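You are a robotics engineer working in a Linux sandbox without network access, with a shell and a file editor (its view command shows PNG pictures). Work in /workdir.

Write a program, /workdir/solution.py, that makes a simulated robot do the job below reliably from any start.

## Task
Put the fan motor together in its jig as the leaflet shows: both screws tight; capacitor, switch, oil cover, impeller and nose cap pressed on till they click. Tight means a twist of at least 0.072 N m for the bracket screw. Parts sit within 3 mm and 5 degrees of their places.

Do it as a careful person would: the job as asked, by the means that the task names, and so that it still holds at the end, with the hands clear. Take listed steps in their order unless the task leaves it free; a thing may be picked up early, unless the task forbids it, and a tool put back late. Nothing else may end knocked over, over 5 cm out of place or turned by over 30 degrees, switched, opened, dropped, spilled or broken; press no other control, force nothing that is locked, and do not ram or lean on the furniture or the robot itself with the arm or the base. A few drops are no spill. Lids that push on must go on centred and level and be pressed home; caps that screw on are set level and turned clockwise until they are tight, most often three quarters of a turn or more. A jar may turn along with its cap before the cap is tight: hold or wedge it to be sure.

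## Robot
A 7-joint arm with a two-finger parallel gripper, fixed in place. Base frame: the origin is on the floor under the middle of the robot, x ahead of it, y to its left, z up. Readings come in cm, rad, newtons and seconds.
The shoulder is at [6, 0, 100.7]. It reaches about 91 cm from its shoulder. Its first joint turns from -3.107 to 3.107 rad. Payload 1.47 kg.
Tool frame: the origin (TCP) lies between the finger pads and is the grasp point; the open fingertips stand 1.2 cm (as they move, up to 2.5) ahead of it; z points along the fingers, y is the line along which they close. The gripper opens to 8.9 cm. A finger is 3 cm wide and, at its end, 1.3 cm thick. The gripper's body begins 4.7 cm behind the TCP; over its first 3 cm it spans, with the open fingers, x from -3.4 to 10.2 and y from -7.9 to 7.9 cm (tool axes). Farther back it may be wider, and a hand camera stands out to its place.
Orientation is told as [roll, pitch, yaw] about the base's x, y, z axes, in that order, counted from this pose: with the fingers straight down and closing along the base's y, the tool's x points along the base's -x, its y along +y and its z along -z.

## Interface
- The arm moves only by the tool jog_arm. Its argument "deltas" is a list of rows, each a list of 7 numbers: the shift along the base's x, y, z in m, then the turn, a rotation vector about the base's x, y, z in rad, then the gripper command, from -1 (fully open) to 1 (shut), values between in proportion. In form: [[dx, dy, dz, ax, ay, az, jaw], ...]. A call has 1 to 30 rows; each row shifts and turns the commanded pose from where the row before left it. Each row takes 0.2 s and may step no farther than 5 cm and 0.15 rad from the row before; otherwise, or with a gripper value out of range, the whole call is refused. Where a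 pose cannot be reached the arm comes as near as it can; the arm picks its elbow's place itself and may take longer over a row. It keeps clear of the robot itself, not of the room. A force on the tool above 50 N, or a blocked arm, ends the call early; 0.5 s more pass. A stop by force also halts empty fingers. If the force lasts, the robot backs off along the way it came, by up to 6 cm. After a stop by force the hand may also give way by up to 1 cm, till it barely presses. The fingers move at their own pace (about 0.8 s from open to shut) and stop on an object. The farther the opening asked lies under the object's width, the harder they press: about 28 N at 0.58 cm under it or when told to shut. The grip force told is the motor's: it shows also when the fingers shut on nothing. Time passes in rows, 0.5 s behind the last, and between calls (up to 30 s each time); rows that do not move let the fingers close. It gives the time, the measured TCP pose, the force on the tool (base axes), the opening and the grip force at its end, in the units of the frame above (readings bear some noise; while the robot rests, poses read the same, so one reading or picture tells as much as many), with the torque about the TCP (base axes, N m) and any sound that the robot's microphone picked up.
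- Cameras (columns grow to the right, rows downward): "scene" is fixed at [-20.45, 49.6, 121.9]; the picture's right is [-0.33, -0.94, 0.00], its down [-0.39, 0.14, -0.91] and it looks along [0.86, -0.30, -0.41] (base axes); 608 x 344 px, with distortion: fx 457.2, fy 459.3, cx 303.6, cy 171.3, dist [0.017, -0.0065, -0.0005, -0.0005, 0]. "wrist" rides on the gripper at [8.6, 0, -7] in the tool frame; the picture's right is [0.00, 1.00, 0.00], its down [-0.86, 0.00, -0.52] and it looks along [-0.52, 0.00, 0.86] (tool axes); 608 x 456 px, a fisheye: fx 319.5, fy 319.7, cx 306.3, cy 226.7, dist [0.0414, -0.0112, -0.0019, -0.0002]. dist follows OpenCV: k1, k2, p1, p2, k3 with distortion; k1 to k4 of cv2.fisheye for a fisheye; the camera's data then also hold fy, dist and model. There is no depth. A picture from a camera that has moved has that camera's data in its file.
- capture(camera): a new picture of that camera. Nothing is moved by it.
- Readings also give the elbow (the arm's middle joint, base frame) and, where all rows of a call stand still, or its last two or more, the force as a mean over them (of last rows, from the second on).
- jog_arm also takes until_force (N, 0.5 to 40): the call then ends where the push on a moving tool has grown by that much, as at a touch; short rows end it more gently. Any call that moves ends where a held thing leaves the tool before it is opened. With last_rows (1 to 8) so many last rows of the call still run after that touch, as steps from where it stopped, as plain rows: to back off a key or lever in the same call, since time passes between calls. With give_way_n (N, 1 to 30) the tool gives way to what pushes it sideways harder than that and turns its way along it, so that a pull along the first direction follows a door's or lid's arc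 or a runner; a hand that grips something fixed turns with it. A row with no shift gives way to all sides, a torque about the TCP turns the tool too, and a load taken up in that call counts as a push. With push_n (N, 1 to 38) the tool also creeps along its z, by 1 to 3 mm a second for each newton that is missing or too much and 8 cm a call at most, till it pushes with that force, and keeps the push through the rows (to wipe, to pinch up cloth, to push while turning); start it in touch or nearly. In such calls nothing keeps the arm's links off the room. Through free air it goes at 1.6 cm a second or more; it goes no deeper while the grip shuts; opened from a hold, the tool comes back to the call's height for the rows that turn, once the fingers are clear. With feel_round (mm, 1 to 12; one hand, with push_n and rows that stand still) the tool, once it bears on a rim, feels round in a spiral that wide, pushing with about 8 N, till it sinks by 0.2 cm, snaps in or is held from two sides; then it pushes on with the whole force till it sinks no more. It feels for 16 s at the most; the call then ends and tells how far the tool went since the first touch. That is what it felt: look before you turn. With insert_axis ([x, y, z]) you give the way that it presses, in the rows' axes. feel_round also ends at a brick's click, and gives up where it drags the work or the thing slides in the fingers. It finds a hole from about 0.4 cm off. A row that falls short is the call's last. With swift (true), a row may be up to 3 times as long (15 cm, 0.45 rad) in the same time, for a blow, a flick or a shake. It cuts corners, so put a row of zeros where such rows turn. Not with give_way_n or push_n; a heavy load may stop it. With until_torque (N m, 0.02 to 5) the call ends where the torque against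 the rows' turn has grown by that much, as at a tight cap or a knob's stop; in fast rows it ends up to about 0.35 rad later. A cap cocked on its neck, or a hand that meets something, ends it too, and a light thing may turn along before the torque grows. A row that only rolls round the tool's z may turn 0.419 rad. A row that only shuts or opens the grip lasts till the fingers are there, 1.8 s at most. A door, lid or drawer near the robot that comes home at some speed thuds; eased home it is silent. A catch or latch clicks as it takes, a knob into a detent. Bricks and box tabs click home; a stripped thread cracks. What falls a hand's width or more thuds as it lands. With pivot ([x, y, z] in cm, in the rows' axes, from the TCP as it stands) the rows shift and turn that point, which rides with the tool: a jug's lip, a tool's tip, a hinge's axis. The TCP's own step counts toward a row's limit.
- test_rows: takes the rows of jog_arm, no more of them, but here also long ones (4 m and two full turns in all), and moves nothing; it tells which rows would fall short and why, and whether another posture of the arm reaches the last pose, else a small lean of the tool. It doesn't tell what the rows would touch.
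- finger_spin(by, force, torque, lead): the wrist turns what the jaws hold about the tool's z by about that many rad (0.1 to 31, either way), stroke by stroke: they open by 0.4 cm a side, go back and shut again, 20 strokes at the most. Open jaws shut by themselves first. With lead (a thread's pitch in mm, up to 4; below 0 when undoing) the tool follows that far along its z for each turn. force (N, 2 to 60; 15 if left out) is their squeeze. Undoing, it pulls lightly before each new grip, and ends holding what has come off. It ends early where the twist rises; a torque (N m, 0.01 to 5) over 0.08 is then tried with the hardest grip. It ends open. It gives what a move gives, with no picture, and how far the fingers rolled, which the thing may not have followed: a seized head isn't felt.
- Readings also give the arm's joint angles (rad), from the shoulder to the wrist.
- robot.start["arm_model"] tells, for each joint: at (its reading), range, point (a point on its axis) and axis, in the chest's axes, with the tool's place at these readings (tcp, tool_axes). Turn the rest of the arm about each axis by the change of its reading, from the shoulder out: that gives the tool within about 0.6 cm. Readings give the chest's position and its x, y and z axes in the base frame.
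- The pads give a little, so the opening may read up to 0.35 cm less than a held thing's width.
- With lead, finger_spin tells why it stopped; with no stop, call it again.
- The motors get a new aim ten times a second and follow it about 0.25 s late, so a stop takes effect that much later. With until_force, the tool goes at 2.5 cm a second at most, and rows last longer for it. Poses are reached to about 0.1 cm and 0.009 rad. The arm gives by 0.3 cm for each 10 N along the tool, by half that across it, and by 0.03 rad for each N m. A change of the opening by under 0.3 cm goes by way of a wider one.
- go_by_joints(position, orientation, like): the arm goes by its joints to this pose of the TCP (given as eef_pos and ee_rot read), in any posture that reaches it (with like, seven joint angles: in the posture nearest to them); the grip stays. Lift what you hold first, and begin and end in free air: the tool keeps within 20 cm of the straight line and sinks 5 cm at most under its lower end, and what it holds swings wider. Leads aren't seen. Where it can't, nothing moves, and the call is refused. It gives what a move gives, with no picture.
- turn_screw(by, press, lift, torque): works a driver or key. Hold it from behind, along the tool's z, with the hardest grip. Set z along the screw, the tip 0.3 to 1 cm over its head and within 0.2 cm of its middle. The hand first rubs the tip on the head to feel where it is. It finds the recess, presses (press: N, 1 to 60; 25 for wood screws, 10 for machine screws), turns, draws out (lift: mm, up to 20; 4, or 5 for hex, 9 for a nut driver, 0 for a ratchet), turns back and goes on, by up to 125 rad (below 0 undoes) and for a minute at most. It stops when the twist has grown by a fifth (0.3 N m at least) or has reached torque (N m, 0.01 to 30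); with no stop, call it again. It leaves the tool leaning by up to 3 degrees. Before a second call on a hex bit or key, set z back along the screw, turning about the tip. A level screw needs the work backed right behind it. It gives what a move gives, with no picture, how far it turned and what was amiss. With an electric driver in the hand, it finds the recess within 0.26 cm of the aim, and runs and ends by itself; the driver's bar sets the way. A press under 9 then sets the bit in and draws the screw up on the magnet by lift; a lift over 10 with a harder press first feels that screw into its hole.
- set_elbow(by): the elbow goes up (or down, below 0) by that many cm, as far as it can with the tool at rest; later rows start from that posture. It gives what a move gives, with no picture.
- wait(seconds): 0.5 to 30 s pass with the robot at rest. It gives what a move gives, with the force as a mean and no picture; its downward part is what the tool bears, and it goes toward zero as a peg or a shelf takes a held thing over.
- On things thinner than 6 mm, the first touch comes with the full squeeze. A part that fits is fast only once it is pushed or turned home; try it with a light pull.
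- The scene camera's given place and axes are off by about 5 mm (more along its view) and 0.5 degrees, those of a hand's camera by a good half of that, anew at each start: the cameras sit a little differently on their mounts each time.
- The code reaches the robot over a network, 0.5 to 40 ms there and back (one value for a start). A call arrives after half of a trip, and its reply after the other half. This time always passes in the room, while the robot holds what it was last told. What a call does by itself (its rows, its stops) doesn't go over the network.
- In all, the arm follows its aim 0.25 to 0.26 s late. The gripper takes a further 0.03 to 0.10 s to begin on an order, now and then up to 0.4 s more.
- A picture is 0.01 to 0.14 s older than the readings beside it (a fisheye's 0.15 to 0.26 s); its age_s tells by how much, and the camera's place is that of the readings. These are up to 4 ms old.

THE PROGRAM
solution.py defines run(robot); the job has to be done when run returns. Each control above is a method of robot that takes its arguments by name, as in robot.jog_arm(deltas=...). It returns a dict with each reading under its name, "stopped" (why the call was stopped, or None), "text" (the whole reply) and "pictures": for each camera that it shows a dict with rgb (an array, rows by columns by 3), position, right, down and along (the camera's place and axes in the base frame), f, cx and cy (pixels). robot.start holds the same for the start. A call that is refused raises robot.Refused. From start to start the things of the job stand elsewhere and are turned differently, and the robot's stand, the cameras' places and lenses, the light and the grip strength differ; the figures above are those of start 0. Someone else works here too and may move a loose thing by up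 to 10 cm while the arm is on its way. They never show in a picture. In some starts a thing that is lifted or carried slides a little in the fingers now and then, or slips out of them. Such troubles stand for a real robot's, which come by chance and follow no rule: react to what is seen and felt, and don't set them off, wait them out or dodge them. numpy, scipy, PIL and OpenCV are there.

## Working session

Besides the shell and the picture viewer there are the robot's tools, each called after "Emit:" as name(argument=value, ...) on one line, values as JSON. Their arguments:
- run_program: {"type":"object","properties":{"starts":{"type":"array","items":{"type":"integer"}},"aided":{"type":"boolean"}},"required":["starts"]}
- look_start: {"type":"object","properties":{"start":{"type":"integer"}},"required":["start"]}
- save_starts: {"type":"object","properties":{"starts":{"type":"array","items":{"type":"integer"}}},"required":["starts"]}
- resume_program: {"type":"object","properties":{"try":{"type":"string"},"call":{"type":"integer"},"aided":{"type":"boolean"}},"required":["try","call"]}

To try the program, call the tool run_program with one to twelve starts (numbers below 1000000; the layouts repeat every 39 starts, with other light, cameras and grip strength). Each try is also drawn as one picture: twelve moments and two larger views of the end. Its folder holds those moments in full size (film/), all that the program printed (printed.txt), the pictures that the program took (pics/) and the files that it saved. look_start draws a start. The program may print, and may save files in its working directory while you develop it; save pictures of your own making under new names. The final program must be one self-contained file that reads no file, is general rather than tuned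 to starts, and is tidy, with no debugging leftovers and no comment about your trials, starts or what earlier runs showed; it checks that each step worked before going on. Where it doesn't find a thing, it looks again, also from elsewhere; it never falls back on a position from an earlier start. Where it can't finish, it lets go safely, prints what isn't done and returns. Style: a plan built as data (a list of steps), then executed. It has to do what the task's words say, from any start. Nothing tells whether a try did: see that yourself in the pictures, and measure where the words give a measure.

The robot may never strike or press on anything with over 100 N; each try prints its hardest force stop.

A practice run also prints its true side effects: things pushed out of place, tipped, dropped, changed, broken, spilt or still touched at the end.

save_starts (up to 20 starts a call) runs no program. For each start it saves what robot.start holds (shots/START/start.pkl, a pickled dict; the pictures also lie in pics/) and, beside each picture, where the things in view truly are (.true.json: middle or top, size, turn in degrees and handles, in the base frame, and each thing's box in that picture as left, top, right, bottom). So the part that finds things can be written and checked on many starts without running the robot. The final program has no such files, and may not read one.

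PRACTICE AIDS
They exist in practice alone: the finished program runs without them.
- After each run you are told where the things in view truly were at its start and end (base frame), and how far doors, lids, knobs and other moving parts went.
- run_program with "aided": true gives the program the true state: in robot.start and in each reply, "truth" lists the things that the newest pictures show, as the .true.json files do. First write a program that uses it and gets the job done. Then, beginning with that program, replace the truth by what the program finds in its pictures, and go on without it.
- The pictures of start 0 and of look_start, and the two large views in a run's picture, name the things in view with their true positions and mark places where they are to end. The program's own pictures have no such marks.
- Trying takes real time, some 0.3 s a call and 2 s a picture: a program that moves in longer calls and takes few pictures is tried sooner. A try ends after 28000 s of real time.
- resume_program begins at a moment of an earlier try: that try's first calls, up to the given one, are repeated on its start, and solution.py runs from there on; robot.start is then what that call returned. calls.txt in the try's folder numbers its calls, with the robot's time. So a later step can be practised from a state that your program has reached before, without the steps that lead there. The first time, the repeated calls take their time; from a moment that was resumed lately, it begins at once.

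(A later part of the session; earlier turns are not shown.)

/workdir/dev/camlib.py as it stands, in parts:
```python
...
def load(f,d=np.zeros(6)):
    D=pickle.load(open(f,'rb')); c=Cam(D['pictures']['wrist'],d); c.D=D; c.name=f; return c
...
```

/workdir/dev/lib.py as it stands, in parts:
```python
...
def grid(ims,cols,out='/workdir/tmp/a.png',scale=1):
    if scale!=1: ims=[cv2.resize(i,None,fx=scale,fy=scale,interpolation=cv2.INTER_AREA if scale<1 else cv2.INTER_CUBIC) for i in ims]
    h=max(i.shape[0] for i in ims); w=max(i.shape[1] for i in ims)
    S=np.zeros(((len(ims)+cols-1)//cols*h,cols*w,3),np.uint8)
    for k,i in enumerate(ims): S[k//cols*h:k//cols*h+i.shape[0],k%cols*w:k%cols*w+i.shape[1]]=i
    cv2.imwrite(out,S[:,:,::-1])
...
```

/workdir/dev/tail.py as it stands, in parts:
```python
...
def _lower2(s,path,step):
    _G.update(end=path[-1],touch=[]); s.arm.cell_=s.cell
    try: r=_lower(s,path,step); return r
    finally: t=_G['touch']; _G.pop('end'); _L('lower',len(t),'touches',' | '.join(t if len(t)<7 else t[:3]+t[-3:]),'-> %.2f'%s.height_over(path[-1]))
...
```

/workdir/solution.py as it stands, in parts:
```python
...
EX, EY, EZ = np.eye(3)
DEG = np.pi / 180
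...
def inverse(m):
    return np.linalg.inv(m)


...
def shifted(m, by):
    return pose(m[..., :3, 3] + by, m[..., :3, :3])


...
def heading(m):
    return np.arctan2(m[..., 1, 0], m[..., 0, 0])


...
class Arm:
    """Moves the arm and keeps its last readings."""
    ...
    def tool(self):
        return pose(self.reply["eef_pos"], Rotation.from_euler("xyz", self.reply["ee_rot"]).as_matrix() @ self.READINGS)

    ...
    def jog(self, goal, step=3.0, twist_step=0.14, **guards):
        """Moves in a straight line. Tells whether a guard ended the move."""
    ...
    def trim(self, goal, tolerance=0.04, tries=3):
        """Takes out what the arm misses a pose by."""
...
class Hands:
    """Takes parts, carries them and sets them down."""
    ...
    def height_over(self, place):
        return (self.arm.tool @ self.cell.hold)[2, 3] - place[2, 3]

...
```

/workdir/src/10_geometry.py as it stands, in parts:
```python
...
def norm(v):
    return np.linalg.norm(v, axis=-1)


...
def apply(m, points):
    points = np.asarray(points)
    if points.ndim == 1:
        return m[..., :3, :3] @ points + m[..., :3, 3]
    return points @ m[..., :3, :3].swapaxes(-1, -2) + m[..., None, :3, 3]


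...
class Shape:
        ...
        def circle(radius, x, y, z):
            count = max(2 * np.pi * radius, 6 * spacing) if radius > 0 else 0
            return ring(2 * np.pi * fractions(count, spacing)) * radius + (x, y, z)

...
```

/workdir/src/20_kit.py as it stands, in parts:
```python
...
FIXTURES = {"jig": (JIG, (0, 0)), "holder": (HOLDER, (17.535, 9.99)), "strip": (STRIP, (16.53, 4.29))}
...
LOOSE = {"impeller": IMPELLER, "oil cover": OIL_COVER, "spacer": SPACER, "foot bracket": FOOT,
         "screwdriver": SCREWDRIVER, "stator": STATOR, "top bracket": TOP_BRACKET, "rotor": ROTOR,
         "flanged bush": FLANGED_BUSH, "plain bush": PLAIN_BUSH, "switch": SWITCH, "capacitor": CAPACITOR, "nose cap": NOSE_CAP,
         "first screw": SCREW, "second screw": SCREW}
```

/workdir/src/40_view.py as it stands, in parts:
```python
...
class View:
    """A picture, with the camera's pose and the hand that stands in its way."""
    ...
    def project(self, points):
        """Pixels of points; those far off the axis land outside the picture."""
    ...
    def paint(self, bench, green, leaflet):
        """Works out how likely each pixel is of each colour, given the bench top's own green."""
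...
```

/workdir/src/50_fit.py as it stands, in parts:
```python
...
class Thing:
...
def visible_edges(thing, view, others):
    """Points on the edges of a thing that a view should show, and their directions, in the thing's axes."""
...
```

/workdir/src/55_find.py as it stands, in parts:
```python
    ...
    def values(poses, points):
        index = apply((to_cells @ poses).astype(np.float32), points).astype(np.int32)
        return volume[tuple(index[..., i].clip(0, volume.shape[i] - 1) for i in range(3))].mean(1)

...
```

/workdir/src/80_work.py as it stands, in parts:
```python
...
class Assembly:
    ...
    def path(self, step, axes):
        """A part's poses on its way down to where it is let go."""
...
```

```bash
cd /workdir && ls runs runs/031* | head -120; cat runs/031*/printed.txt 2>/dev/null | tail -40; cat dev/lib.py dev/show.py dev/plan.py
```

```text
runs:
002_start1
004_start3
005_start3
006_start3
007_start3
008_start3
009_start3
010_start3
011_start3
012_start3
013_start3
014_start3
015_start3
016_start3
017_start3
018_start3
019_start3
020_start3
021_start3
022_start3
023_start3
024_start3
025_start0
025_start1
025_start2
025_start3
025_start4
025_start5
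026_start3
027_start3
028_start0
028_start20
028_start3
029_start1
029_start10
029_start13
029_start16
029_start18
029_start2
029_start22
029_start29
029_start33
029_start37
029_start4
029_start6
030_start3
031_start18

runs/031_start18:
calls.txt
film
film.png
pics
printed.txt
solution.py
state_foot_bracket.pkl
state_stock.pkl
v001.pkl
v002.pkl
v003.pkl
v004.pkl
v005.pkl
v006.pkl
v007.pkl
v008.pkl
v009.pkl
v010.pkl
v011.pkl
v012.pkl
v013.pkl
v014.pkl
v015.pkl
v016.pkl
v017.pkl
v018.pkl
v019.pkl
v020.pkl
v021.pkl
v022.pkl
v023.pkl
v024.pkl
v025.pkl
v026.pkl
v027.pkl
  [45] examine second screw v15 True 0.45 [27.93 11.02  1.27] tilt 0.0 truth-est [0.02 0.   0.  ] tilt 0
  [45] stock [] [25.5  0.   0. ] 142s
  [51] examine foot bracket v17 True 0.53 [-17.66  -4.25   1.02] tilt 0.0 truth-est [ 0.07 -0.12  0.  ] tilt 0
  [51] pick foot bracket cost 0.8 w 1.18 tilts [0, 0] gaps 0.6 0.0 0.6 to [0.  0.  1.2]
  [63] hold v19 w 1.19 steady 0.58 free 0.58 moved [-0.    0.02 -0.01] [ 0. -0. -0.] tilt 0.1 truth-est [ 0.09 -0.04 -0.05] tilt 0
  [68] hold v20 w 1.19 steady 0.63 free 0.63 moved [ 0.07 -0.05  0.  ] [ 0. -0. -0.] tilt 0.1 truth-est [ 0.03  0.07 -0.05] tilt 0
  [74] lower 1 touches [ 0.01 -0.06  0.01] F[0 0 1] -> 0.01
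  [83] inspect v22 foot bracket 0.03 score 0.49 [ 0.07 -0.04  0.03] tilt 0.1 truth-est [ 0.05  0.03 -0.03] tilt 0 foot [ 0.07 -0.04]
  [83] 194s
foot bracket: done
  [89] examine switch v24 True 0.36 [ 7.37 -7.4   1.75] tilt 11.9 truth-est [ 0.01  0.02 -0.02] tilt 11
  [89] pick switch cost 0.6 w 2.00 tilts [-5, 8] gaps 0.6 0.0 0.6 to [0.08 4.56 1.8 ]
  [100] hold v26 w 2.00 steady 0.47 free 0.57 moved [-0.14 -0.01  0.1 ] [ 0.4 -2.1 -0.5] tilt 14.1 truth-est [0.12 0.05 0.02] tilt 11
  [105] hold v27 w 2.00 steady 0.52 free 0.67 moved [-0.06 -0.04  0.15] [0.1 3.2 0.2] tilt 3.2 truth-est [0.09 0.12 0.19] tilt 3
  [218] lower 28 touches [0.01 0.03 0.34] F[0 0 0] | [ 0.1  -0.1   0.31] F[0 0 0] | [ 0.03 -0.01  0.28] F[-1  0  0] | [0.04 0.29 0.37] F[0 0 0] | [-0.15 -0.17  0.29] F[0 1 0] | [0.27 0.1  0.36] F[-1  1  0] -> 0.56
switch: the switch does not go in
Stopped: there is no place to put the switch down. Not done: switch, capacitor, plain bush, stator, rotor, spacer, top bracket, first screw, second screw, flanged bush, oil cover, impeller, nose cap.
import glob,pickle,sys,time,os,json
for _f in sorted(glob.glob('/workdir/src/*.py')): exec(compile(open(_f).read(),_f,'exec'))
np.set_printoptions(suppress=True,precision=3,linewidth=200)
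def grid(ims,cols,out='/workdir/tmp/a.png',scale=1):
    if scale!=1: ims=[cv2.resize(i,None,fx=scale,fy=scale,interpolation=cv2.INTER_AREA if scale<1 else cv2.INTER_CUBIC) for i in ims]
    h=max(i.shape[0] for i in ims); w=max(i.shape[1] for i in ims)
    S=np.zeros(((len(ims)+cols-1)//cols*h,cols*w,3),np.uint8)
    for k,i in enumerate(ims): S[k//cols*h:k//cols*h+i.shape[0],k%cols*w:k%cols*w+i.shape[1]]=i
    cv2.imwrite(out,S[:,:,::-1])
def toolof(D): return pose(D['eef_pos'],Rotation.from_euler('xyz',D['ee_rot']).as_matrix()@Arm.READINGS)
def viewof(D,mount=np.eye(4)): return View(D['pictures']['wrist'],toolof(D),D['gripper_width'],mount)
def survey(s): return pickle.load(open(sorted(glob.glob(f'/workdir/runs/*_start{s}/survey.pkl'))[-1],'rb'))
S15=[0,1,2,3,4,6,10,13,16,18,20,22,29,33,37]
def loaded(s):
    B,st,out=survey(s); m,fp=pickle.load(open(f'/workdir/tmp/cal{s}.pkl','rb'))
    return [viewof(D,m) for D in out],fp,out
def mosaic(views,J,z=0,box=(-42,38,-16,28),ppc=8):
    us=np.arange(box[0],box[1],1/ppc); vs=np.arange(box[3],box[2],-1/ppc); P=apply(J,lattice(vs,us,[z])[:,[1,0,2]]).reshape(len(vs),len(us),3)
    tot=0;cnt=1e-30
    for v in views:
        im,seen=v.flatten(v.rgb.astype(np.float32),P); w=(seen>.99)*np.exp(-norm((P-v.eye)[...,:2])**2/20.,dtype=np.float64)+(seen>.99)*1e-25; tot=tot+im*w[...,None]; cnt=cnt+w
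    return np.ascontiguousarray((tot/cnt[...,None]).astype(np.uint8))
def use(n): exec(open(f'/workdir/dev/{n}.py').read().rsplit("\nif __name__",1)[0].replace("exec(open('/workdir/dev/lib.py').read())",""),globals())
exec(open('/workdir/dev/lib.py').read())
use('det')
def overlay(th,views,others,n=4,size=150,extra=()):
    ims=[]
    for v in best_views(th,views,n):
        c=v.project(th.middle); r=int(max(18,1.5*th.kind.size*320/norm(th.middle-v.eye))); k=size/(2*r)
        M=np.array([[k,0,size/2-k*c[0]],[0,k,size/2-k*c[1]]]); im=cv2.warpAffine(v.rgb,M,(size,size),flags=cv2.INTER_CUBIC); raw=im.copy()
        for t,col in [(th,(255,0,255))]+[(e,(0,255,255)) for e in extra]:
            P=visible_edges(t,v,[o for o in others if o.name!=t.name])[0]
            for p in v.project(apply(t.pose,P))@M[:,:2].T+M[:,2]: cv2.circle(im,tuple(p.round().astype(int).tolist()),0,col,-1)
        ims.append(np.r_[raw,im])
    while len(ims)<n: ims.append(np.zeros((2*size,size,3),np.uint8))
    return ims
def knownof(s):
    K={**LOOSE,**{n:k for n,(k,_) in FIXTURES.items()}}
    return [Thing(n,K[n],p) for n,p in pickle.load(open(f'/workdir/tmp/det{s}.pkl','rb'))]
if __name__=='__main__':
    ims=[]
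    for a in sys.argv[1:]:
        s,*names=a.split(':'); s=int(s); views,fp,out=loaded(s); known=knownof(s)
        for n in names: ims+=overlay([t for t in known if t.name.startswith(n)][0],views,known)
    grid(ims,8)
exec(open('/workdir/dev/lib.py').read())
use('show')
SEATS=[("foot bracket",(0,0,0),0),("plain bush",(0,0,.4),0),("switch",(0,4.6,.6),0),("capacitor",(0,-4.5,.6),0),("stator",(0,0,1.35),0),("rotor",(0,0,.45),0),("spacer",(0,0,4.3),.6),("top bracket",(0,0,5.1),0),("first screw",(-4,0,5.3),0),("second screw",(4,0,5.3),0),("flanged bush",(0,0,5.55),0),("oil cover",(0,0,6.45),0),("impeller",(0,0,7.8),0),("nose cap",(0,0,10),0)]
def plan(s):
    B,st,out=survey(s); known={t.name:t for t in knownof(s)}; leaf=pickle.load(open(f'/workdir/tmp/leaf{s}.pkl','rb'))[0]; J=known['jig'].pose; ch=Chain(st); room=Relief.of_room(J,ch.shoulder,leaf); line=[]; T0=time.time()
    for n,p,drop in SEATS:
        th=known[n]; t0=time.time(); rel=room.adding([t for t in known.values() if t is not th]); seat=J@pose(np.add(p,(0,0,1.2)))
        if th.kind.reversible and th.pose[2,2]<0: th.pose=th.pose@pose(th.kind.middle,turn(np.pi*EY))@pose(-th.kind.middle)
        tr,direct=plan_transfer(th.kind,Site(th.kind,th.pose,rel,ch,FITS+DRAWING_FITS),Site(th.kind,shifted(seat,drop*EZ),rel,ch))
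        if tr.grips:
            tl=[np.copysign(np.arccos(-(p@tr.grip)[2,2].clip(-1,1)),(p@tr.grip)[2,0])/DEG for p in tr.poses]
            if (not direct and n not in('switch','capacitor')) or tr.cost>2.5+direct or time.time()-t0>15 or len(sys.argv)>2: line.append('%s%s c%.1f t%.0f/%.0f g%.2f/%.2f %.0fs'%(n[:4],'' if direct else '>spare',tr.cost,*tl,tr.fits[0].gap+10*tr.fits[0].aside+100*tr.grips.endwise,tr.fits[1].gap,time.time()-t0))
        else: line.append('%s NONE %s %.0fs'%(n[:4],apply(inverse(J),th.middle).round(1),time.time()-t0))
        th.pose=seat
    print(s,'%.0fs'%(time.time()-T0),' | '.join(line),flush=True)
if __name__=='__main__': plan(int(sys.argv[1]))
```

View /workdir/start0/pics/000_scene.png

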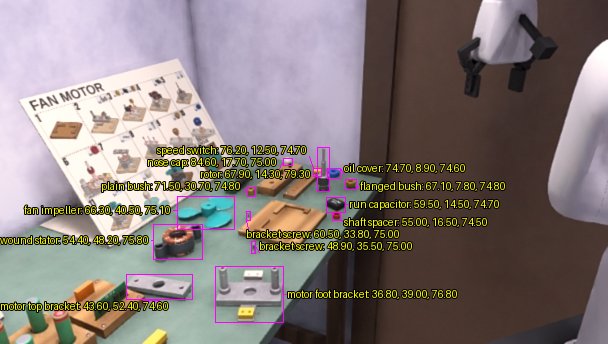

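```bash
cd /workdir && cat > dev/vv.py <<'EOF'
exec(open('/workdir/dev/lib.py').read())
KINDS={**LOOSE,**{n:k for n,(k,_) in FIXTURES.items()}}
def rundir(r):
    return r if os.path.isdir(r) else sorted(glob.glob(f'/workdir/runs/{r}*'))[-1]
def state(r,tag='stock'):
    r=rundir(r)
    for f in [f'{r}/state_{tag}.pkl']+sorted(glob.glob(f'{r}/state_*.pkl')):
        if os.path.exists(f): return pickle.load(open(f,'rb'))
def vload(r,n,S=None,paint=True):
    r=rundir(r); S=S or state(r); D=pickle.load(open(f'{r}/v%03d.pkl'%n,'rb')); p=dict(D['picture']); p['rgb']=cv2.imdecode(p['rgb'],1)
    v=View(p,D['tool'],D['opening'],S['mount'])
    if paint: v.paint(S['bench'],S['green'],S['leaflet'])
    D['T']={k:Thing(k,KINDS[k],P) for k,P in D['things'].items()}
    if D['held']: D['T'][D['held']].pose=D['tool']@D['hold']
    return v,D
def crop(v,centre,r,size=400,things=(),others=(),raw=True):
    c=v.project(np.asarray(centre,float)); r=int(r*320/norm(centre-v.eye)); k=size/(2*r)
    M=np.array([[k,0,size/2-k*c[0]],[0,k,size/2-k*c[1]]]); im=cv2.warpAffine(v.rgb,M,(size,size),flags=cv2.INTER_CUBIC); r0=im.copy()
    for t,col in zip(things,[(255,0,255),(0,255,255),(255,255,0),(0,255,0)]*4):
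        P=visible_edges(t,v,[o for o in others if o.name!=t.name])[0]
        if len(P):
            for p in v.project(apply(t.pose,P))@M[:,:2].T+M[:,2]: cv2.circle(im,tuple(p.round().astype(int).tolist()),1,col,-1)
    return [r0,im] if raw else [im]
if __name__=='__main__':
    # vv.py run n:name[:radius] ...
    ims=[]; size=int(os.environ.get('SZ',320))
    for a in sys.argv[2:]:
        n,*rest=a.split(':'); v,D=vload(sys.argv[1],int(n),paint=False)
        if not rest: ims.append(cv2.resize(v.rgb,(size,size*3//4),interpolation=cv2.INTER_AREA)); continue
        th=[t for k,t in D['T'].items() if k.startswith(rest[0])][0]
        ims+=crop(v,th.middle,float(rest[1]) if len(rest)>1 else 1.5*th.kind.size,size,[th],D['T'].values(),raw=not os.environ.get('NORAW'))
    grid(ims,int(os.environ.get('COLS',4)))
EOF
python dev/vv.py 031 23:switch 24:switch 26:switch 27:switch
```

```text
(no output)
```

View /workdir/tmp/a.png

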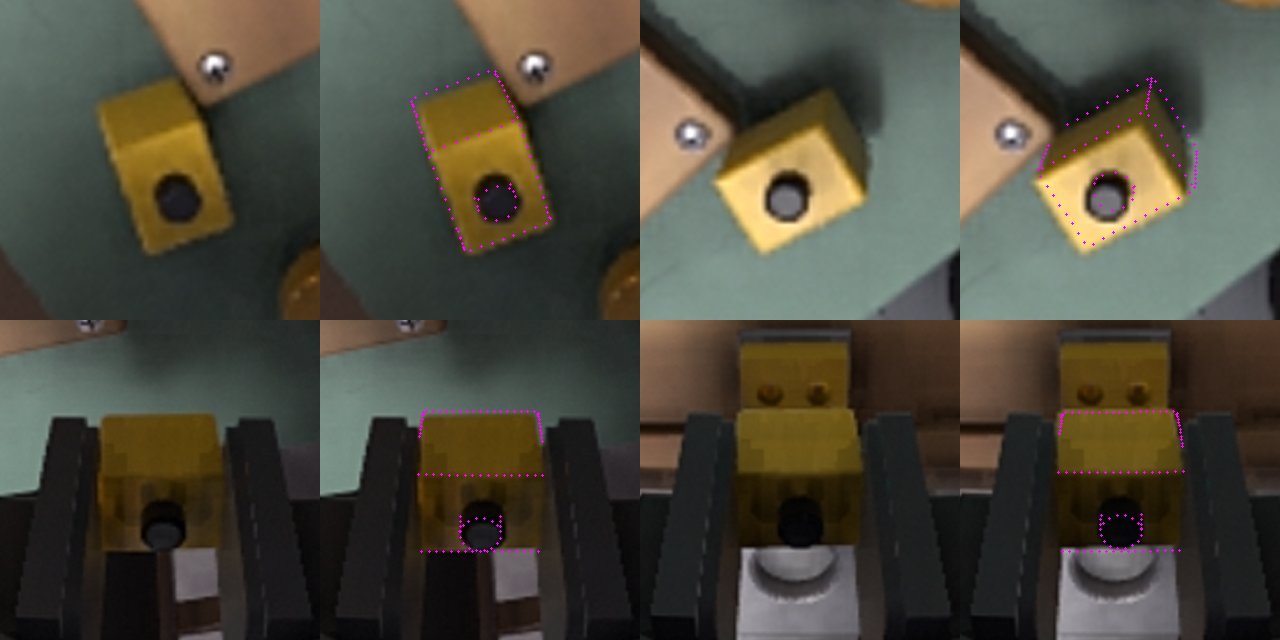

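```bash
cd /workdir && sed -n 100,112p runs/031_start18/calls.txt | cut -c1-150; cat > dev/x1.py <<'EOF'

import pickle
np.set_printoptions(suppress=True,precision=3,linewidth=200)
def run(robot):
    S=pickle.load(open('/workdir/runs/031_start18/state_stock.pkl','rb')); robot.start.update({k:S['start'][k] for k in ('arm_model',)})
    D=pickle.load(open('/workdir/runs/031_start18/v027.pkl','rb'))
    robot.start=dict(robot.start); 
    if 'eef_pos' not in robot.start: robot.start.update(robot.wait(seconds=.5))
    robot.start.setdefault('chest position',S['start']['chest position'])
    arm=Arm(robot); arm.jaw=1.0
    def tr(tag):
        x=robot.capture(camera='wrist'); T={t['name']:t for t in x['truth']}; s,f=T['speed switch'],T['motor foot bracket']
        print(tag,'tcp',arm.tool[:3,3],'F',arm.force(),'sw',s['centre'],s['tilt'],s.get('turn'),'foot',f['centre'],f.get('turn'),[l for l in arm.reply['text'].splitlines() if l.startswith('heard')],arm.clicks)
        return s,f
    s,f=tr('start'); print(s,f)
    F=D['things']['foot bracket']; seat=apply(F,(0,4.6,0)); print('seat',seat,heading(F)/DEG)
    d=(seat-np.array(s['centre']))*(1,1,0)+(np.array(f['centre'])-F[:3,3])*(1,1,0); print(d)
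    R=(arm.tool@D['hold'])[:3,:3]
    arm.jog(shifted(arm.aim,d-1.0*EZ),.3); arm.trim(arm.aim); tr('over')
    for force in (2,5,5,8,10):
        t=arm.jog(shifted(arm.aim,-1.5*EZ),.06,until_force=force); tr('push %d %s'%(force,t))
        if arm.clicks: break
EOF
cat src/*.py dev/x1.py > solution.py
```

```text
100 185.9 s capture
101 187.7 s jog_arm
102 189.5 s go_by_joints
103 194.4 s jog_arm
104 195.4 s wait
105 195.4 s capture
106 197.3 s jog_arm
107 198.1 s jog_arm
108 198.8 s jog_arm
109 199.5 s jog_arm
110 202.7 s jog_arm
111 203.4 s jog_arm
112 204.2 s jog_arm
```

Emit:
resume_program(try="031_start18", call=104, aided=true)

```text
start 18: the program ran to its end; ended at 215 s after 22 calls; force stops 0; side effects: fan switch is still touched; picture: runs/032_start18/film.png
truly, at the start (base frame, cm): motor foot bracket middle [29.8, 40.5, 76.8], turned -119.0 degrees; plain bush middle [52.4, 14.1, 74.8], turned -53.0 degrees; wound stator middle [44.3, 51.0, 75.8], turned 159.0 degrees; rotor middle [62.5, 12.7, 79.3], turned 164.0 degrees; shaft spacer middle [52.7, 23.5, 74.5], turned -167.0 degrees; motor top bracket middle [35.5, 56.5, 74.6], turned -133.0 degrees; flanged bush middle [49.4, 18.5, 74.8], turned 32.0 degrees; run capacitor middle [56.3, 18.2, 74.7], turned -21.0 degrees; bracket screw middle [45.0, 38.2, 76.2], turned 4.0 degrees; speed switch middle [45.2, 20.7, 75.6], turned -58.0 degrees; oil cover middle [69.2, 16.1, 74.6], turned -5.0 degrees; fan impeller middle [55.7, 44.0, 75.1], turned -45.0 degrees; nose cap middle [58.3, 8.8, 75.0], turned -78.0 degrees; green cross screwdriver middle [70.0, 30.9, 75.5], turned -53.0 degrees; leaflet middle [69.9, 55.8, 87.3], turned -45.0 degrees; protection card middle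 [29.2, 62.7, 76.3], turned -45.0 degrees
truly, at the end (base frame, cm): motor foot bracket middle [45.3, 31.2, 78.3], turned -46.0 degrees; plain bush middle [52.4, 14.1, 74.8], turned -53.0 degrees; wound stator middle [44.3, 51.0, 75.8], turned 159.0 degrees; rotor middle [62.5, 12.7, 79.3], turned 164.0 degrees; shaft spacer middle [52.7, 23.5, 74.5], turned -167.0 degrees; motor top bracket middle [35.5, 56.5, 74.6], turned -133.0 degrees; flanged bush middle [49.4, 18.5, 74.8], turned 32.0 degrees; run capacitor middle [56.3, 18.2, 74.7], turned -21.0 degrees; bracket screw middle [45.0, 38.2, 76.2], turned 4.0 degrees; bracket screw middle [72.8, 19.2, 75.0], turned -68.0 degrees; speed switch middle [48.6, 34.5, 78.1], turned -46.0 degrees; oil cover middle [69.2, 16.1, 74.6], turned -5.0 degrees; fan impeller middle [55.7, 44.0, 75.1], turned -45.0 degrees; nose cap middle [58.3, 8.8, 75.0], turned -78.0 degrees; green cross screwdriver middle [70.0, 30.9, 75.5], turned -53.0 degrees; leaflet middle [69.9, 55.8, 87.3], turned -45.0 degrees
start tcp [48.35 34.07 82.49] F [ 0.18 -0.09 -0.1 ] sw [48.6, 34.3, 79.7] 3 None foot [45.3, 31.2, 78.3] None [] 0
{'name': 'speed switch', 'centre': [48.6, 34.3, 79.7], 'size': [2.0, 1.5, 3.2], 'yaw': -46.0, 'tilt': 3, 'foot_top_z': [78.1, 81.4]} {'name': 'motor foot bracket', 'centre': [45.3, 31.2, 78.3], 'size': [10.0, 11.0, 5.6], 'yaw': -46.0, 'tilt': 4, 'foot_top_z': [75.0, 81.6]}
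seat [48.507 34.317 75.238] -45.120110506267544
[-0.04   0.146  0.   ]
over tcp [48.3  34.23 81.47] F [ 0.2  -0.11 -0.21] sw [48.5, 34.5, 78.7] 3 None foot [45.3, 31.2, 78.3] None [] 0
push 2 True tcp [48.36 34.24 80.86] F [0.23 0.09 0.15] sw [48.6, 34.5, 78.1] 3 None foot [45.3, 31.2, 78.3] None [] 0
push 5 True tcp [48.37 34.31 80.85] F [-0.57  0.3   1.99] sw [48.6, 34.5, 78.1] 3 None foot [45.3, 31.2, 78.3] None [] 0
push 5 True tcp [48.4  34.31 80.83] F [-0.57  0.7   2.03] sw [48.7, 34.6, 78.1] 3 None foot [45.3, 31.2, 78.3] None [] 0
push 8 True tcp [48.32 34.26 80.84] F [-0.45  0.29  2.67] sw [48.6, 34.5, 78.1] 3 None foot [45.3, 31.2, 78.3] None [] 0
push 10 True tcp [48.41 34.31 80.8 ] F [0.23 0.77 2.78] sw [48.7, 34.6, 78.1] 4 None foot [45.3, 31.3, 78.3] None [] 0
```

```bash
cd /workdir && python - <<'EOF'
import pickle
for n in (20,21,22,25,26,27):
    D=pickle.load(open(f'runs/031_start18/v%03d.pkl'%n,'rb'))
    print(n,[t for t in D['truth'] if t['name'] in('motor foot bracket',)], D['things']['foot bracket'][:3,3].round(2))
EOF
ls runs/031_start18/film runs/032_start18/ runs/032_start18/pics
```

```text
20 [{'name': 'motor foot bracket', 'centre': [45.3, 31.3, 80.1], 'size': [10.0, 11.0, 5.6], 'yaw': -45.0, 'tilt': 0, 'foot_top_z': [77.3, 82.9]}] [29.68 40.57 74.  ]
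21 [{'name': 'motor foot bracket', 'centre': [45.3, 31.1, 78.0], 'size': [10.0, 11.0, 5.6], 'yaw': -45.0, 'tilt': 0, 'foot_top_z': [75.2, 80.8]}] [45.24 31.09 75.21]
22 [{'name': 'motor foot bracket', 'centre': [45.3, 31.1, 78.0], 'size': [10.0, 11.0, 5.6], 'yaw': -45.0, 'tilt': 0, 'foot_top_z': [75.2, 80.8]}] [45.24 31.09 75.21]
25 [{'name': 'motor foot bracket', 'centre': [45.3, 31.1, 78.0], 'size': [10.0, 11.0, 5.6], 'yaw': -45.0, 'tilt': 0, 'foot_top_z': [75.2, 80.8]}] [45.25 31.07 75.23]
26 [{'name': 'motor foot bracket', 'centre': [45.3, 31.1, 78.0], 'size': [10.0, 11.0, 5.6], 'yaw': -45.0, 'tilt': 0, 'foot_top_z': [75.2, 80.8]}] [45.25 31.07 75.23]
27 [{'name': 'motor foot bracket', 'centre': [45.3, 31.1, 78.0], 'size': [10.0, 11.0, 5.6], 'yaw': -45.0, 'tilt': 0, 'foot_top_z': [75.2, 80.8]}] [45.25 31.07 75.23]
runs/031_start18/film:
00_0s.png
01_11s.png
02_29s.png
03_49s.png
04_97s.png
05_120s.png
06_136s.png
07_162s.png
08_194s.png
09_228s.png
10_268s.png
11_309s.png

runs/032_start18/:
calls.txt
film
film.png
pics
printed.txt
solution.py

runs/032_start18/pics:
128_wrist.json
128_wrist.png
133_wrist.json
133_wrist.png
136_wrist.json
136_wrist.png
140_wrist.json
140_wrist.png
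143_wrist.json
143_wrist.png
146_wrist.json
146_wrist.png
150_wrist.json
150_wrist.png
```

View /workdir/runs/032_start18/film.png

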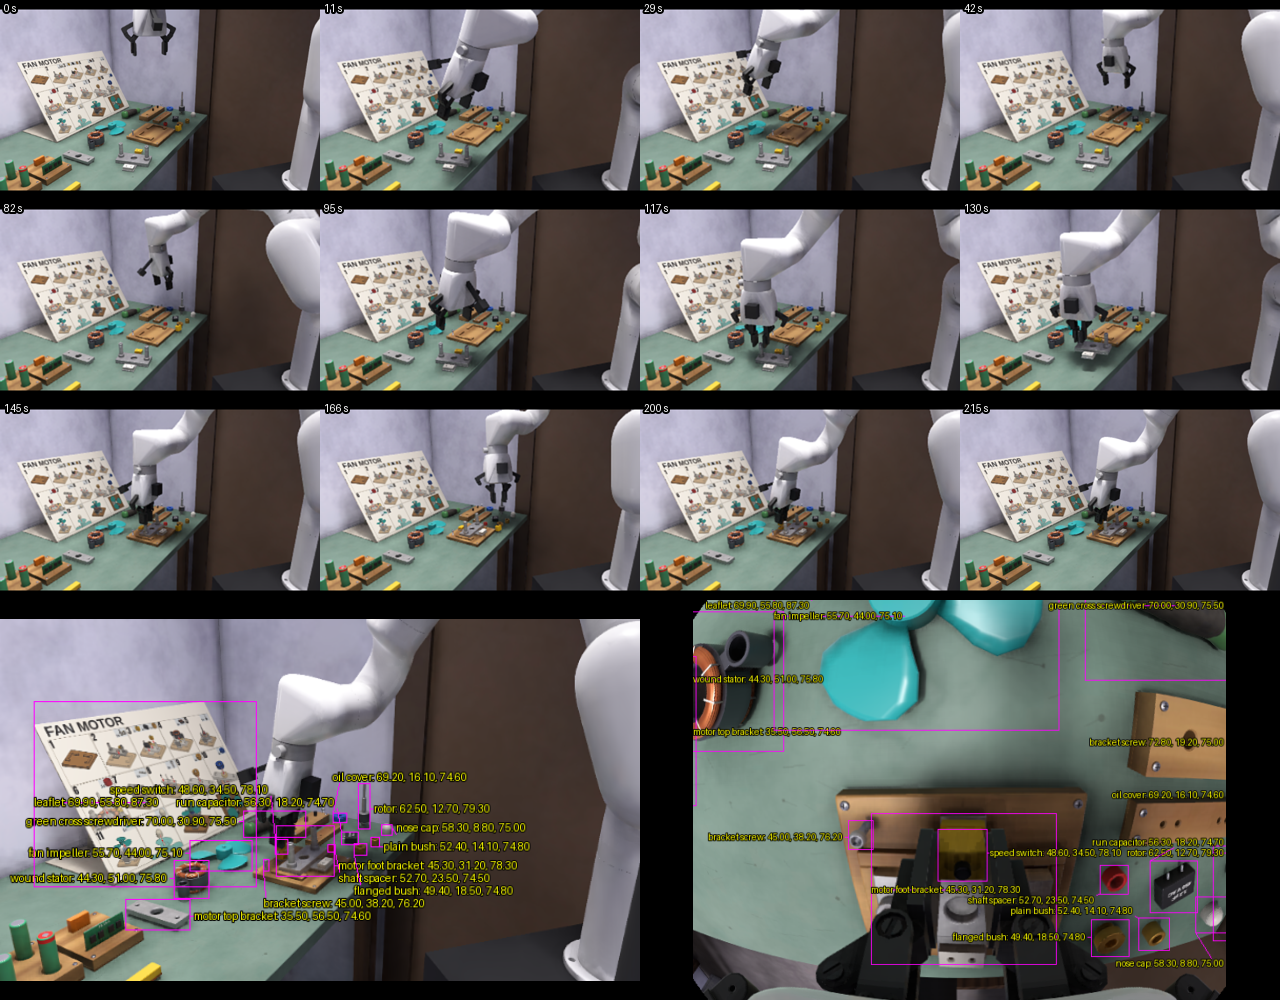

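```bash
cd /workdir && echo "'/workdir/runs/031_start18/state_stock.pkl'" > tmp/resume.txt && cat > dev/x1.py <<'EOF'

def _lowx(s,path,step):
    if step.part!='switch': return _lower2(s,path,step)
    arm,cell=s.arm,s.cell; robot=arm.robot
    def tr(tag):
        x=robot.capture(camera='wrist'); T={t['name']:t for t in x['truth']}; sw,f=T['speed switch'],T['motor foot bracket']
        print(tag,'h %.2f'%s.height_over(path[-1]),'sw',sw['centre'],sw['tilt'],sw['yaw'],'foot',f['centre'],f['yaw'],f['tilt'],arm.clicks)
    T0=shifted(path[-1],1.1*EZ)@inverse(cell.hold); arm.jog(T0,.3); arm.trim(T0); tr('over'); print(path[-1][:3,3])
    X,Y=path[-1][:3,0],path[-1][:3,1]
    for dx,dy in [(0,0),(0,.45),(0,.3),(0,.15),(0,-.15),(0,-.3),(0,-.45),(.15,0),(-.15,0),(.3,0),(-.3,0)]:
        T=shifted(T0,dx*X+dy*Y); arm.jog(T); arm.trim(T,.03,2); arm.jog(shifted(T,-1.3*EZ),.06,until_force=3)
        P=inverse(path[-1])@arm.tool@cell.hold; print((dx,dy),P[:3,3],[l for l in arm.reply['text'].splitlines() if 'stop' in l][:1] if dx==dy==0 else ''); arm.jog(T)
    arm.jog(T0); arm.trim(T0)
    for force in (3,6,10,15,20):
        t=arm.jog(shifted(arm.aim,-1.5*EZ),.06,until_force=force); tr('push %d %s'%(force,t))
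        if arm.clicks: break
    raise SystemError
Hands.lower=_lowx
EOF
cat src/*.py dev/tail.py dev/x1.py > solution.py
```

```text
(no output)
```

Emit:
resume_program(try="031_start18", call=44, aided=true)

```text
start 18: the program ran to its end; ended at 277 s after 126 calls; force stops 0; side effects: fan switch is still touched; picture: runs/033_start18/film.png
truly, at the start (base frame, cm): motor foot bracket middle [29.8, 40.5, 76.8], turned -119.0 degrees; plain bush middle [52.4, 14.1, 74.8], turned -53.0 degrees; wound stator middle [44.3, 51.0, 75.8], turned 159.0 degrees; rotor middle [62.5, 12.7, 79.3], turned 164.0 degrees; shaft spacer middle [52.7, 23.5, 74.5], turned -167.0 degrees; motor top bracket middle [35.5, 56.5, 74.6], turned -133.0 degrees; flanged bush middle [49.4, 18.5, 74.8], turned 32.0 degrees; run capacitor middle [56.3, 18.2, 74.7], turned -21.0 degrees; bracket screw middle [45.0, 38.2, 76.2], turned 4.0 degrees; speed switch middle [45.2, 20.7, 75.6], turned -58.0 degrees; oil cover middle [69.2, 16.1, 74.6], turned -5.0 degrees; fan impeller middle [55.7, 44.0, 75.1], turned -45.0 degrees; nose cap middle [58.3, 8.8, 75.0], turned -78.0 degrees; green cross screwdriver middle [70.0, 30.9, 75.5], turned -53.0 degrees; leaflet middle [69.9, 55.8, 87.3], turned -45.0 degrees; protection card middle [29.2, 62.7, 76.3], turned -45.0 degrees
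truly, at the end (base frame, cm): motor foot bracket middle [45.3, 31.2, 78.0], turned -45.0 degrees; plain bush middle [52.4, 14.1, 74.8], turned -53.0 degrees; wound stator middle [44.3, 51.0, 75.8], turned 159.0 degrees; rotor middle [62.5, 12.7, 79.3], turned 164.0 degrees; shaft spacer middle [52.7, 23.5, 74.5], turned -167.0 degrees; motor top bracket middle [35.5, 56.5, 74.6], turned -133.0 degrees; flanged bush middle [49.4, 18.5, 74.8], turned 32.0 degrees; run capacitor middle [56.3, 18.2, 74.7], turned -21.0 degrees; bracket screw middle [45.0, 38.2, 76.2], turned 4.0 degrees; speed switch middle [48.5, 34.6, 77.4], turned -46.0 degrees; oil cover middle [69.2, 16.1, 74.6], turned -5.0 degrees; fan impeller middle [55.7, 44.0, 75.1], turned -45.0 degrees; nose cap middle [58.3, 8.8, 75.0], turned -78.0 degrees; green cross screwdriver middle [70.0, 30.9, 75.5], turned -53.0 degrees; leaflet middle [69.9, 55.8, 87.3], turned -45.0 degrees; protection card middle [29.2, 62.7, 76.3], turned -45.0 degrees
.59 free 0.59 moved [ 0.01  0.05 -0.03] [ 0.  -0.  -0.1] tilt 0.1 truth-est [ 0.11 -0.08 -0.06] tilt 0
  [69] hold v5 w 1.22 steady 0.64 free 0.64 moved [ 0.05 -0.02  0.01] [-0.  0.  0.] tilt 0.2 truth-est [ 0.02  0.07 -0.03] tilt 0
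  [75] lower 1 touches [0.06 0.06 0.01] F[-1  0  0] -> 0.01
  [84] inspect v7 foot bracket 0.05 score 0.47 [-0.05  0.1   0.05] tilt 0.1 truth-est [ 0.04  0.05 -0.04] tilt 0 foot [-0.05  0.1 ]
  [84] 77s
foot bracket: done
  [90] examine switch v9 True 0.39 [ 7.37 -7.42  1.72] tilt 11.7 truth-est [0.02 0.03 0.01] tilt 11
  [90] pick switch cost 0.6 w 2.00 tilts [-5, 8] gaps 0.6 0.0 0.6 to [-0.03  4.7   1.8 ]
  [101] hold v11 w 1.99 steady 0.44 free 0.58 moved [-0.16 -0.02  0.17] [ 0.1 -2.6 -0.9] tilt 14.3 truth-est [0.17 0.09 0.11] tilt 11
  [106] hold v12 w 1.99 steady 0.54 free 0.63 moved [ 0.08  0.   -0.01] [0.  6.5 0.2] tilt 6.5 truth-est [0.01 0.05 0.12] tilt 3
over h 1.14 sw [48.6, 34.5, 78.6] 3 -46.0 foot [45.3, 31.3, 78.0] -45.0 0 0
[48.52 34.49 75.8 ]
(0, 0) [0.05 0.08 0.44] ["stopped in row 14: the force on the tool changed by as much as was asked; the commanded pose now lies on the row's line, as far along as the tool got"]
(0, 0.45) [-0.02  0.48  0.47] 
(0, 0.3) [0.03 0.22 0.34] 
(0, 0.15) [0.02 0.16 0.39] 
(0, -0.15) [ 0.   -0.23  0.45] 
(0, -0.3) [ 0.   -0.25  0.45] 
(0, -0.45) [-0.01 -0.52  0.45] 
(0.15, 0) [0.06 0.04 0.36] 
(-0.15, 0) [-0.14  0.02  0.36] 
(0.3, 0) [0.33 0.   0.46] 
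(-0.3, 0) [-0.19 -0.02  0.39] 
push 3 True h 0.39 sw [48.5, 34.5, 77.9] 7 -46.0 foot [45.2, 31.2, 78.0] -45.0 0 0
push 6 True h 0.28 sw [48.5, 34.5, 77.8] 7 -46.0 foot [45.2, 31.2, 78.0] -45.0 0 0
push 10 True h 0.09 sw [48.5, 34.5, 77.6] 7 -46.0 foot [45.2, 31.2, 78.0] -45.0 0 0
  [170] ['heard: snap']
push 15 True h -0.14 sw [48.5, 34.6, 77.4] 7 -46.0 foot [45.3, 31.2, 78.0] -45.0 0 1
Traceback (most recent call last):
  File "solution.py", line 1876, in run
    assembly.carry_out(left[0])
    ~~~~~~~~~~~~~~~~~~^^^^^^^^^
  File "solution.py", line 1892, in g
    r=f(self,*a,**k)
  File "solution.py", line 1840, in carry_out
    if (thing in cell.fitted or self.fetch(step)) and self.finish(step):
                                ~~~~~~~~~~^^^^^^
  File "solution.py", line 1763, in fetch
    self.put_on(thing, step, transfer)
    ~~~~~~~~~~~^^^^^^^^^^^^^^^^^^^^^^^
  File "solution.py", line 1773, in put_on
    hands.lower(path, step)
    ~~~~~~~~~~~^^^^^^^^^^^^
  File "solution.py", line 1987, in _lowx
    raise SystemError
SystemError
```

```bash
cd /workdir && ls -l --time-style=full-iso runs/029*/survey.pkl runs/029*/solution.py runs/029*/film.png | awk '{print $7,$9}' | sort | cut -c1-8,19- | paste - - - ; ls -l --time-style=full-iso runs/031*/{solution.py,v001.pkl,v013.pkl,v014.pkl,v015.pkl,v016.pkl,v027.pkl,printed.txt,film.png} runs/033*/{solution.py,v001.pkl,film.png} | awk '{print $7,$9}'; df -h /workdir | tail -1; du -sh runs/031_start18
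```

```text
00:00:00 runs/029_start1/film.png	00:00:00 runs/029_start10/film.png	00:00:00 runs/029_start13/film.png
00:00:00 runs/029_start16/film.png	00:00:00 runs/029_start18/film.png	00:00:00 runs/029_start2/film.png
00:00:00 runs/029_start22/film.png	00:00:00 runs/029_start29/film.png	00:00:00 runs/029_start33/film.png
00:00:00 runs/029_start37/film.png	00:00:00 runs/029_start4/film.png	00:00:00 runs/029_start6/film.png
12:54:04 runs/029_start22/solution.py	12:54:05 runs/029_start1/solution.py	12:54:06 runs/029_start2/solution.py
12:54:06 runs/029_start4/solution.py	12:54:30 runs/029_start6/solution.py	12:54:30 runs/029_start18/solution.py
12:54:31 runs/029_start10/solution.py	12:54:32 runs/029_start37/solution.py	12:54:52 runs/029_start22/survey.pkl
12:54:56 runs/029_start1/survey.pkl	12:54:56 runs/029_start4/survey.pkl	12:54:59 runs/029_start2/survey.pkl
12:55:01 runs/029_start33/solution.py	12:55:01 runs/029_start16/solution.py	12:55:02 runs/029_start13/solution.py
12:55:02 runs/029_start29/solution.py	12:55:26 runs/029_start6/survey.pkl	12:55:27 runs/029_start18/survey.pkl
12:55:27 runs/029_start10/survey.pkl	12:55:29 runs/029_start37/survey.pkl	12:55:52 runs/029_start29/survey.pkl
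12:55:54 runs/029_start33/survey.pkl	12:55:55 runs/029_start16/survey.pkl	12:55:55 runs/029_start13/survey.pkl
00:00:00.000000000 runs/031_start18/film.png
14:22:40.014934359 runs/031_start18/printed.txt
14:17:38.657935901 runs/031_start18/solution.py
14:17:42.392868655 runs/031_start18/v001.pkl
14:18:25.870231716 runs/031_start18/v013.pkl
14:19:56.334928718 runs/031_start18/v014.pkl
14:20:00.566317113 runs/031_start18/v015.pkl
14:20:06.882162479 runs/031_start18/v016.pkl
14:21:20.866931632 runs/031_start18/v027.pkl
00:00:00.000000000 runs/033_start18/film.png
14:26:59.344463103 runs/033_start18/solution.py
14:27:32.361453870 runs/033_start18/v001.pkl
/dev/vda        252G  2.2G   79G   3% /
24M	runs/031_start18
```

```bash
cd /workdir && ls -t tmp | head -70 | tr '\n' ' '; ls runs/004_start3 runs/005_start3 runs/002_start1 | tr '\n' ' '; ls runs/002_start1/pics runs/004_start3/pics runs/005_start3/pics | tr '\n' ' '
```

```text
resume.txt a.png leaf37.pkl leaf33.pkl leaf29.pkl leaf22.pkl leaf20.pkl leaf18.pkl leaf16.pkl leaf13.pkl leaf10.pkl leaf6.pkl leaf4.pkl leaf3.pkl leaf2.pkl leaf1.pkl leaf0.pkl t2.py probe.py t5.py t4.py det37.pkl det33.pkl det29.pkl det22.pkl det20.pkl det18.pkl det16.pkl det13.pkl det10.pkl det6.pkl det4.pkl det3.pkl det2.pkl det0.pkl det1.pkl t3.py prof t1.py o2 o1 col.pkl cal37.pkl cal10.pkl cal33.pkl cal6.pkl cal29.pkl cal4.pkl cal22.pkl cal20.pkl cal3.pkl cal18.pkl cal2.pkl cal16.pkl cal1.pkl cal13.pkl cal0.pkl run.py fb.py b.png o.py fit2.pkl fit1.pkl runs/002_start1: pics  runs/004_start3: calls.txt cap001.pkl film film.png pics printed.txt solution.py  runs/005_start3: calls.txt cap001.pkl cap002.pkl cap003.pkl cap004.pkl cap005.pkl cap006.pkl cap007.pkl film film.png pics printed.txt solution.py runs/002_start1/pics: 000_scene.json 000_scene.png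 000_wrist.json 000_wrist.png  runs/004_start3/pics: 000_scene.json 000_scene.png 000_wrist.json 000_wrist.png 004_wrist.json 004_wrist.png  runs/005_start3/pics: 000_scene.json 000_scene.png 000_wrist.json 000_wrist.png 004_wrist.json 004_wrist.png 007_wrist.json 007_wrist.png 010_wrist.json 010_wrist.png 014_wrist.json 014_wrist.png 017_wrist.json 017_wrist.png 021_wrist.json 021_wrist.png 024_wrist.json 024_wrist.png 
```

```bash
cd /workdir && python - <<'EOF'
import glob,cv2,numpy as np
fs=sorted(glob.glob('runs/005_start3/pics/0[0-9][1-9]_wrist.png'))+sorted(glob.glob('runs/005_start3/pics/010_wrist.png'))
ims=[cv2.resize(cv2.imread(f),(304,228),interpolation=cv2.INTER_AREA) for f in fs]
print(fs)
while len(ims)<8: ims.append(ims[0]*0)
cv2.imwrite('tmp/a.png',np.vstack([np.hstack(ims[:4]),np.hstack(ims[4:8])]))
EOF
```

```text
['runs/005_start3/pics/004_wrist.png', 'runs/005_start3/pics/007_wrist.png', 'runs/005_start3/pics/014_wrist.png', 'runs/005_start3/pics/017_wrist.png', 'runs/005_start3/pics/021_wrist.png', 'runs/005_start3/pics/024_wrist.png', 'runs/005_start3/pics/010_wrist.png']
```

View /workdir/tmp/a.png

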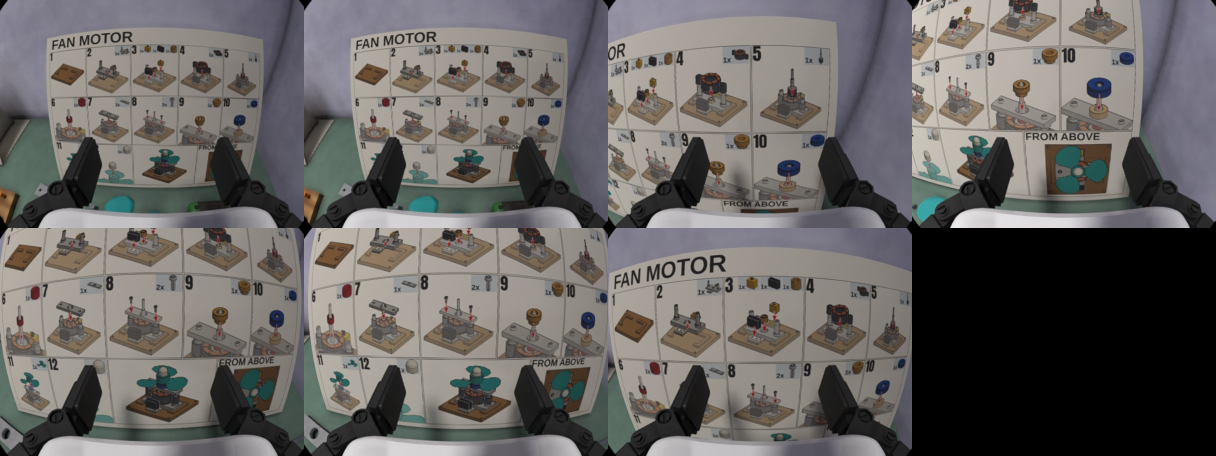

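```bash
cd /workdir && python - <<'EOF'
import glob,cv2,numpy as np
def c(f,x,y,r): return cv2.resize(cv2.imread(f'runs/005_start3/pics/{f}_wrist.png')[y-r:y+r,x-r:x+r],(400,400),interpolation=cv2.INTER_CUBIC)
cv2.imwrite('tmp/a.png',(np.hstack([c('010',292,170,62),c('021',320,335,68),c('017',335,325,68)])*1.5).clip(0,255).astype(np.uint8))
EOF
```

```text
(no output)
```

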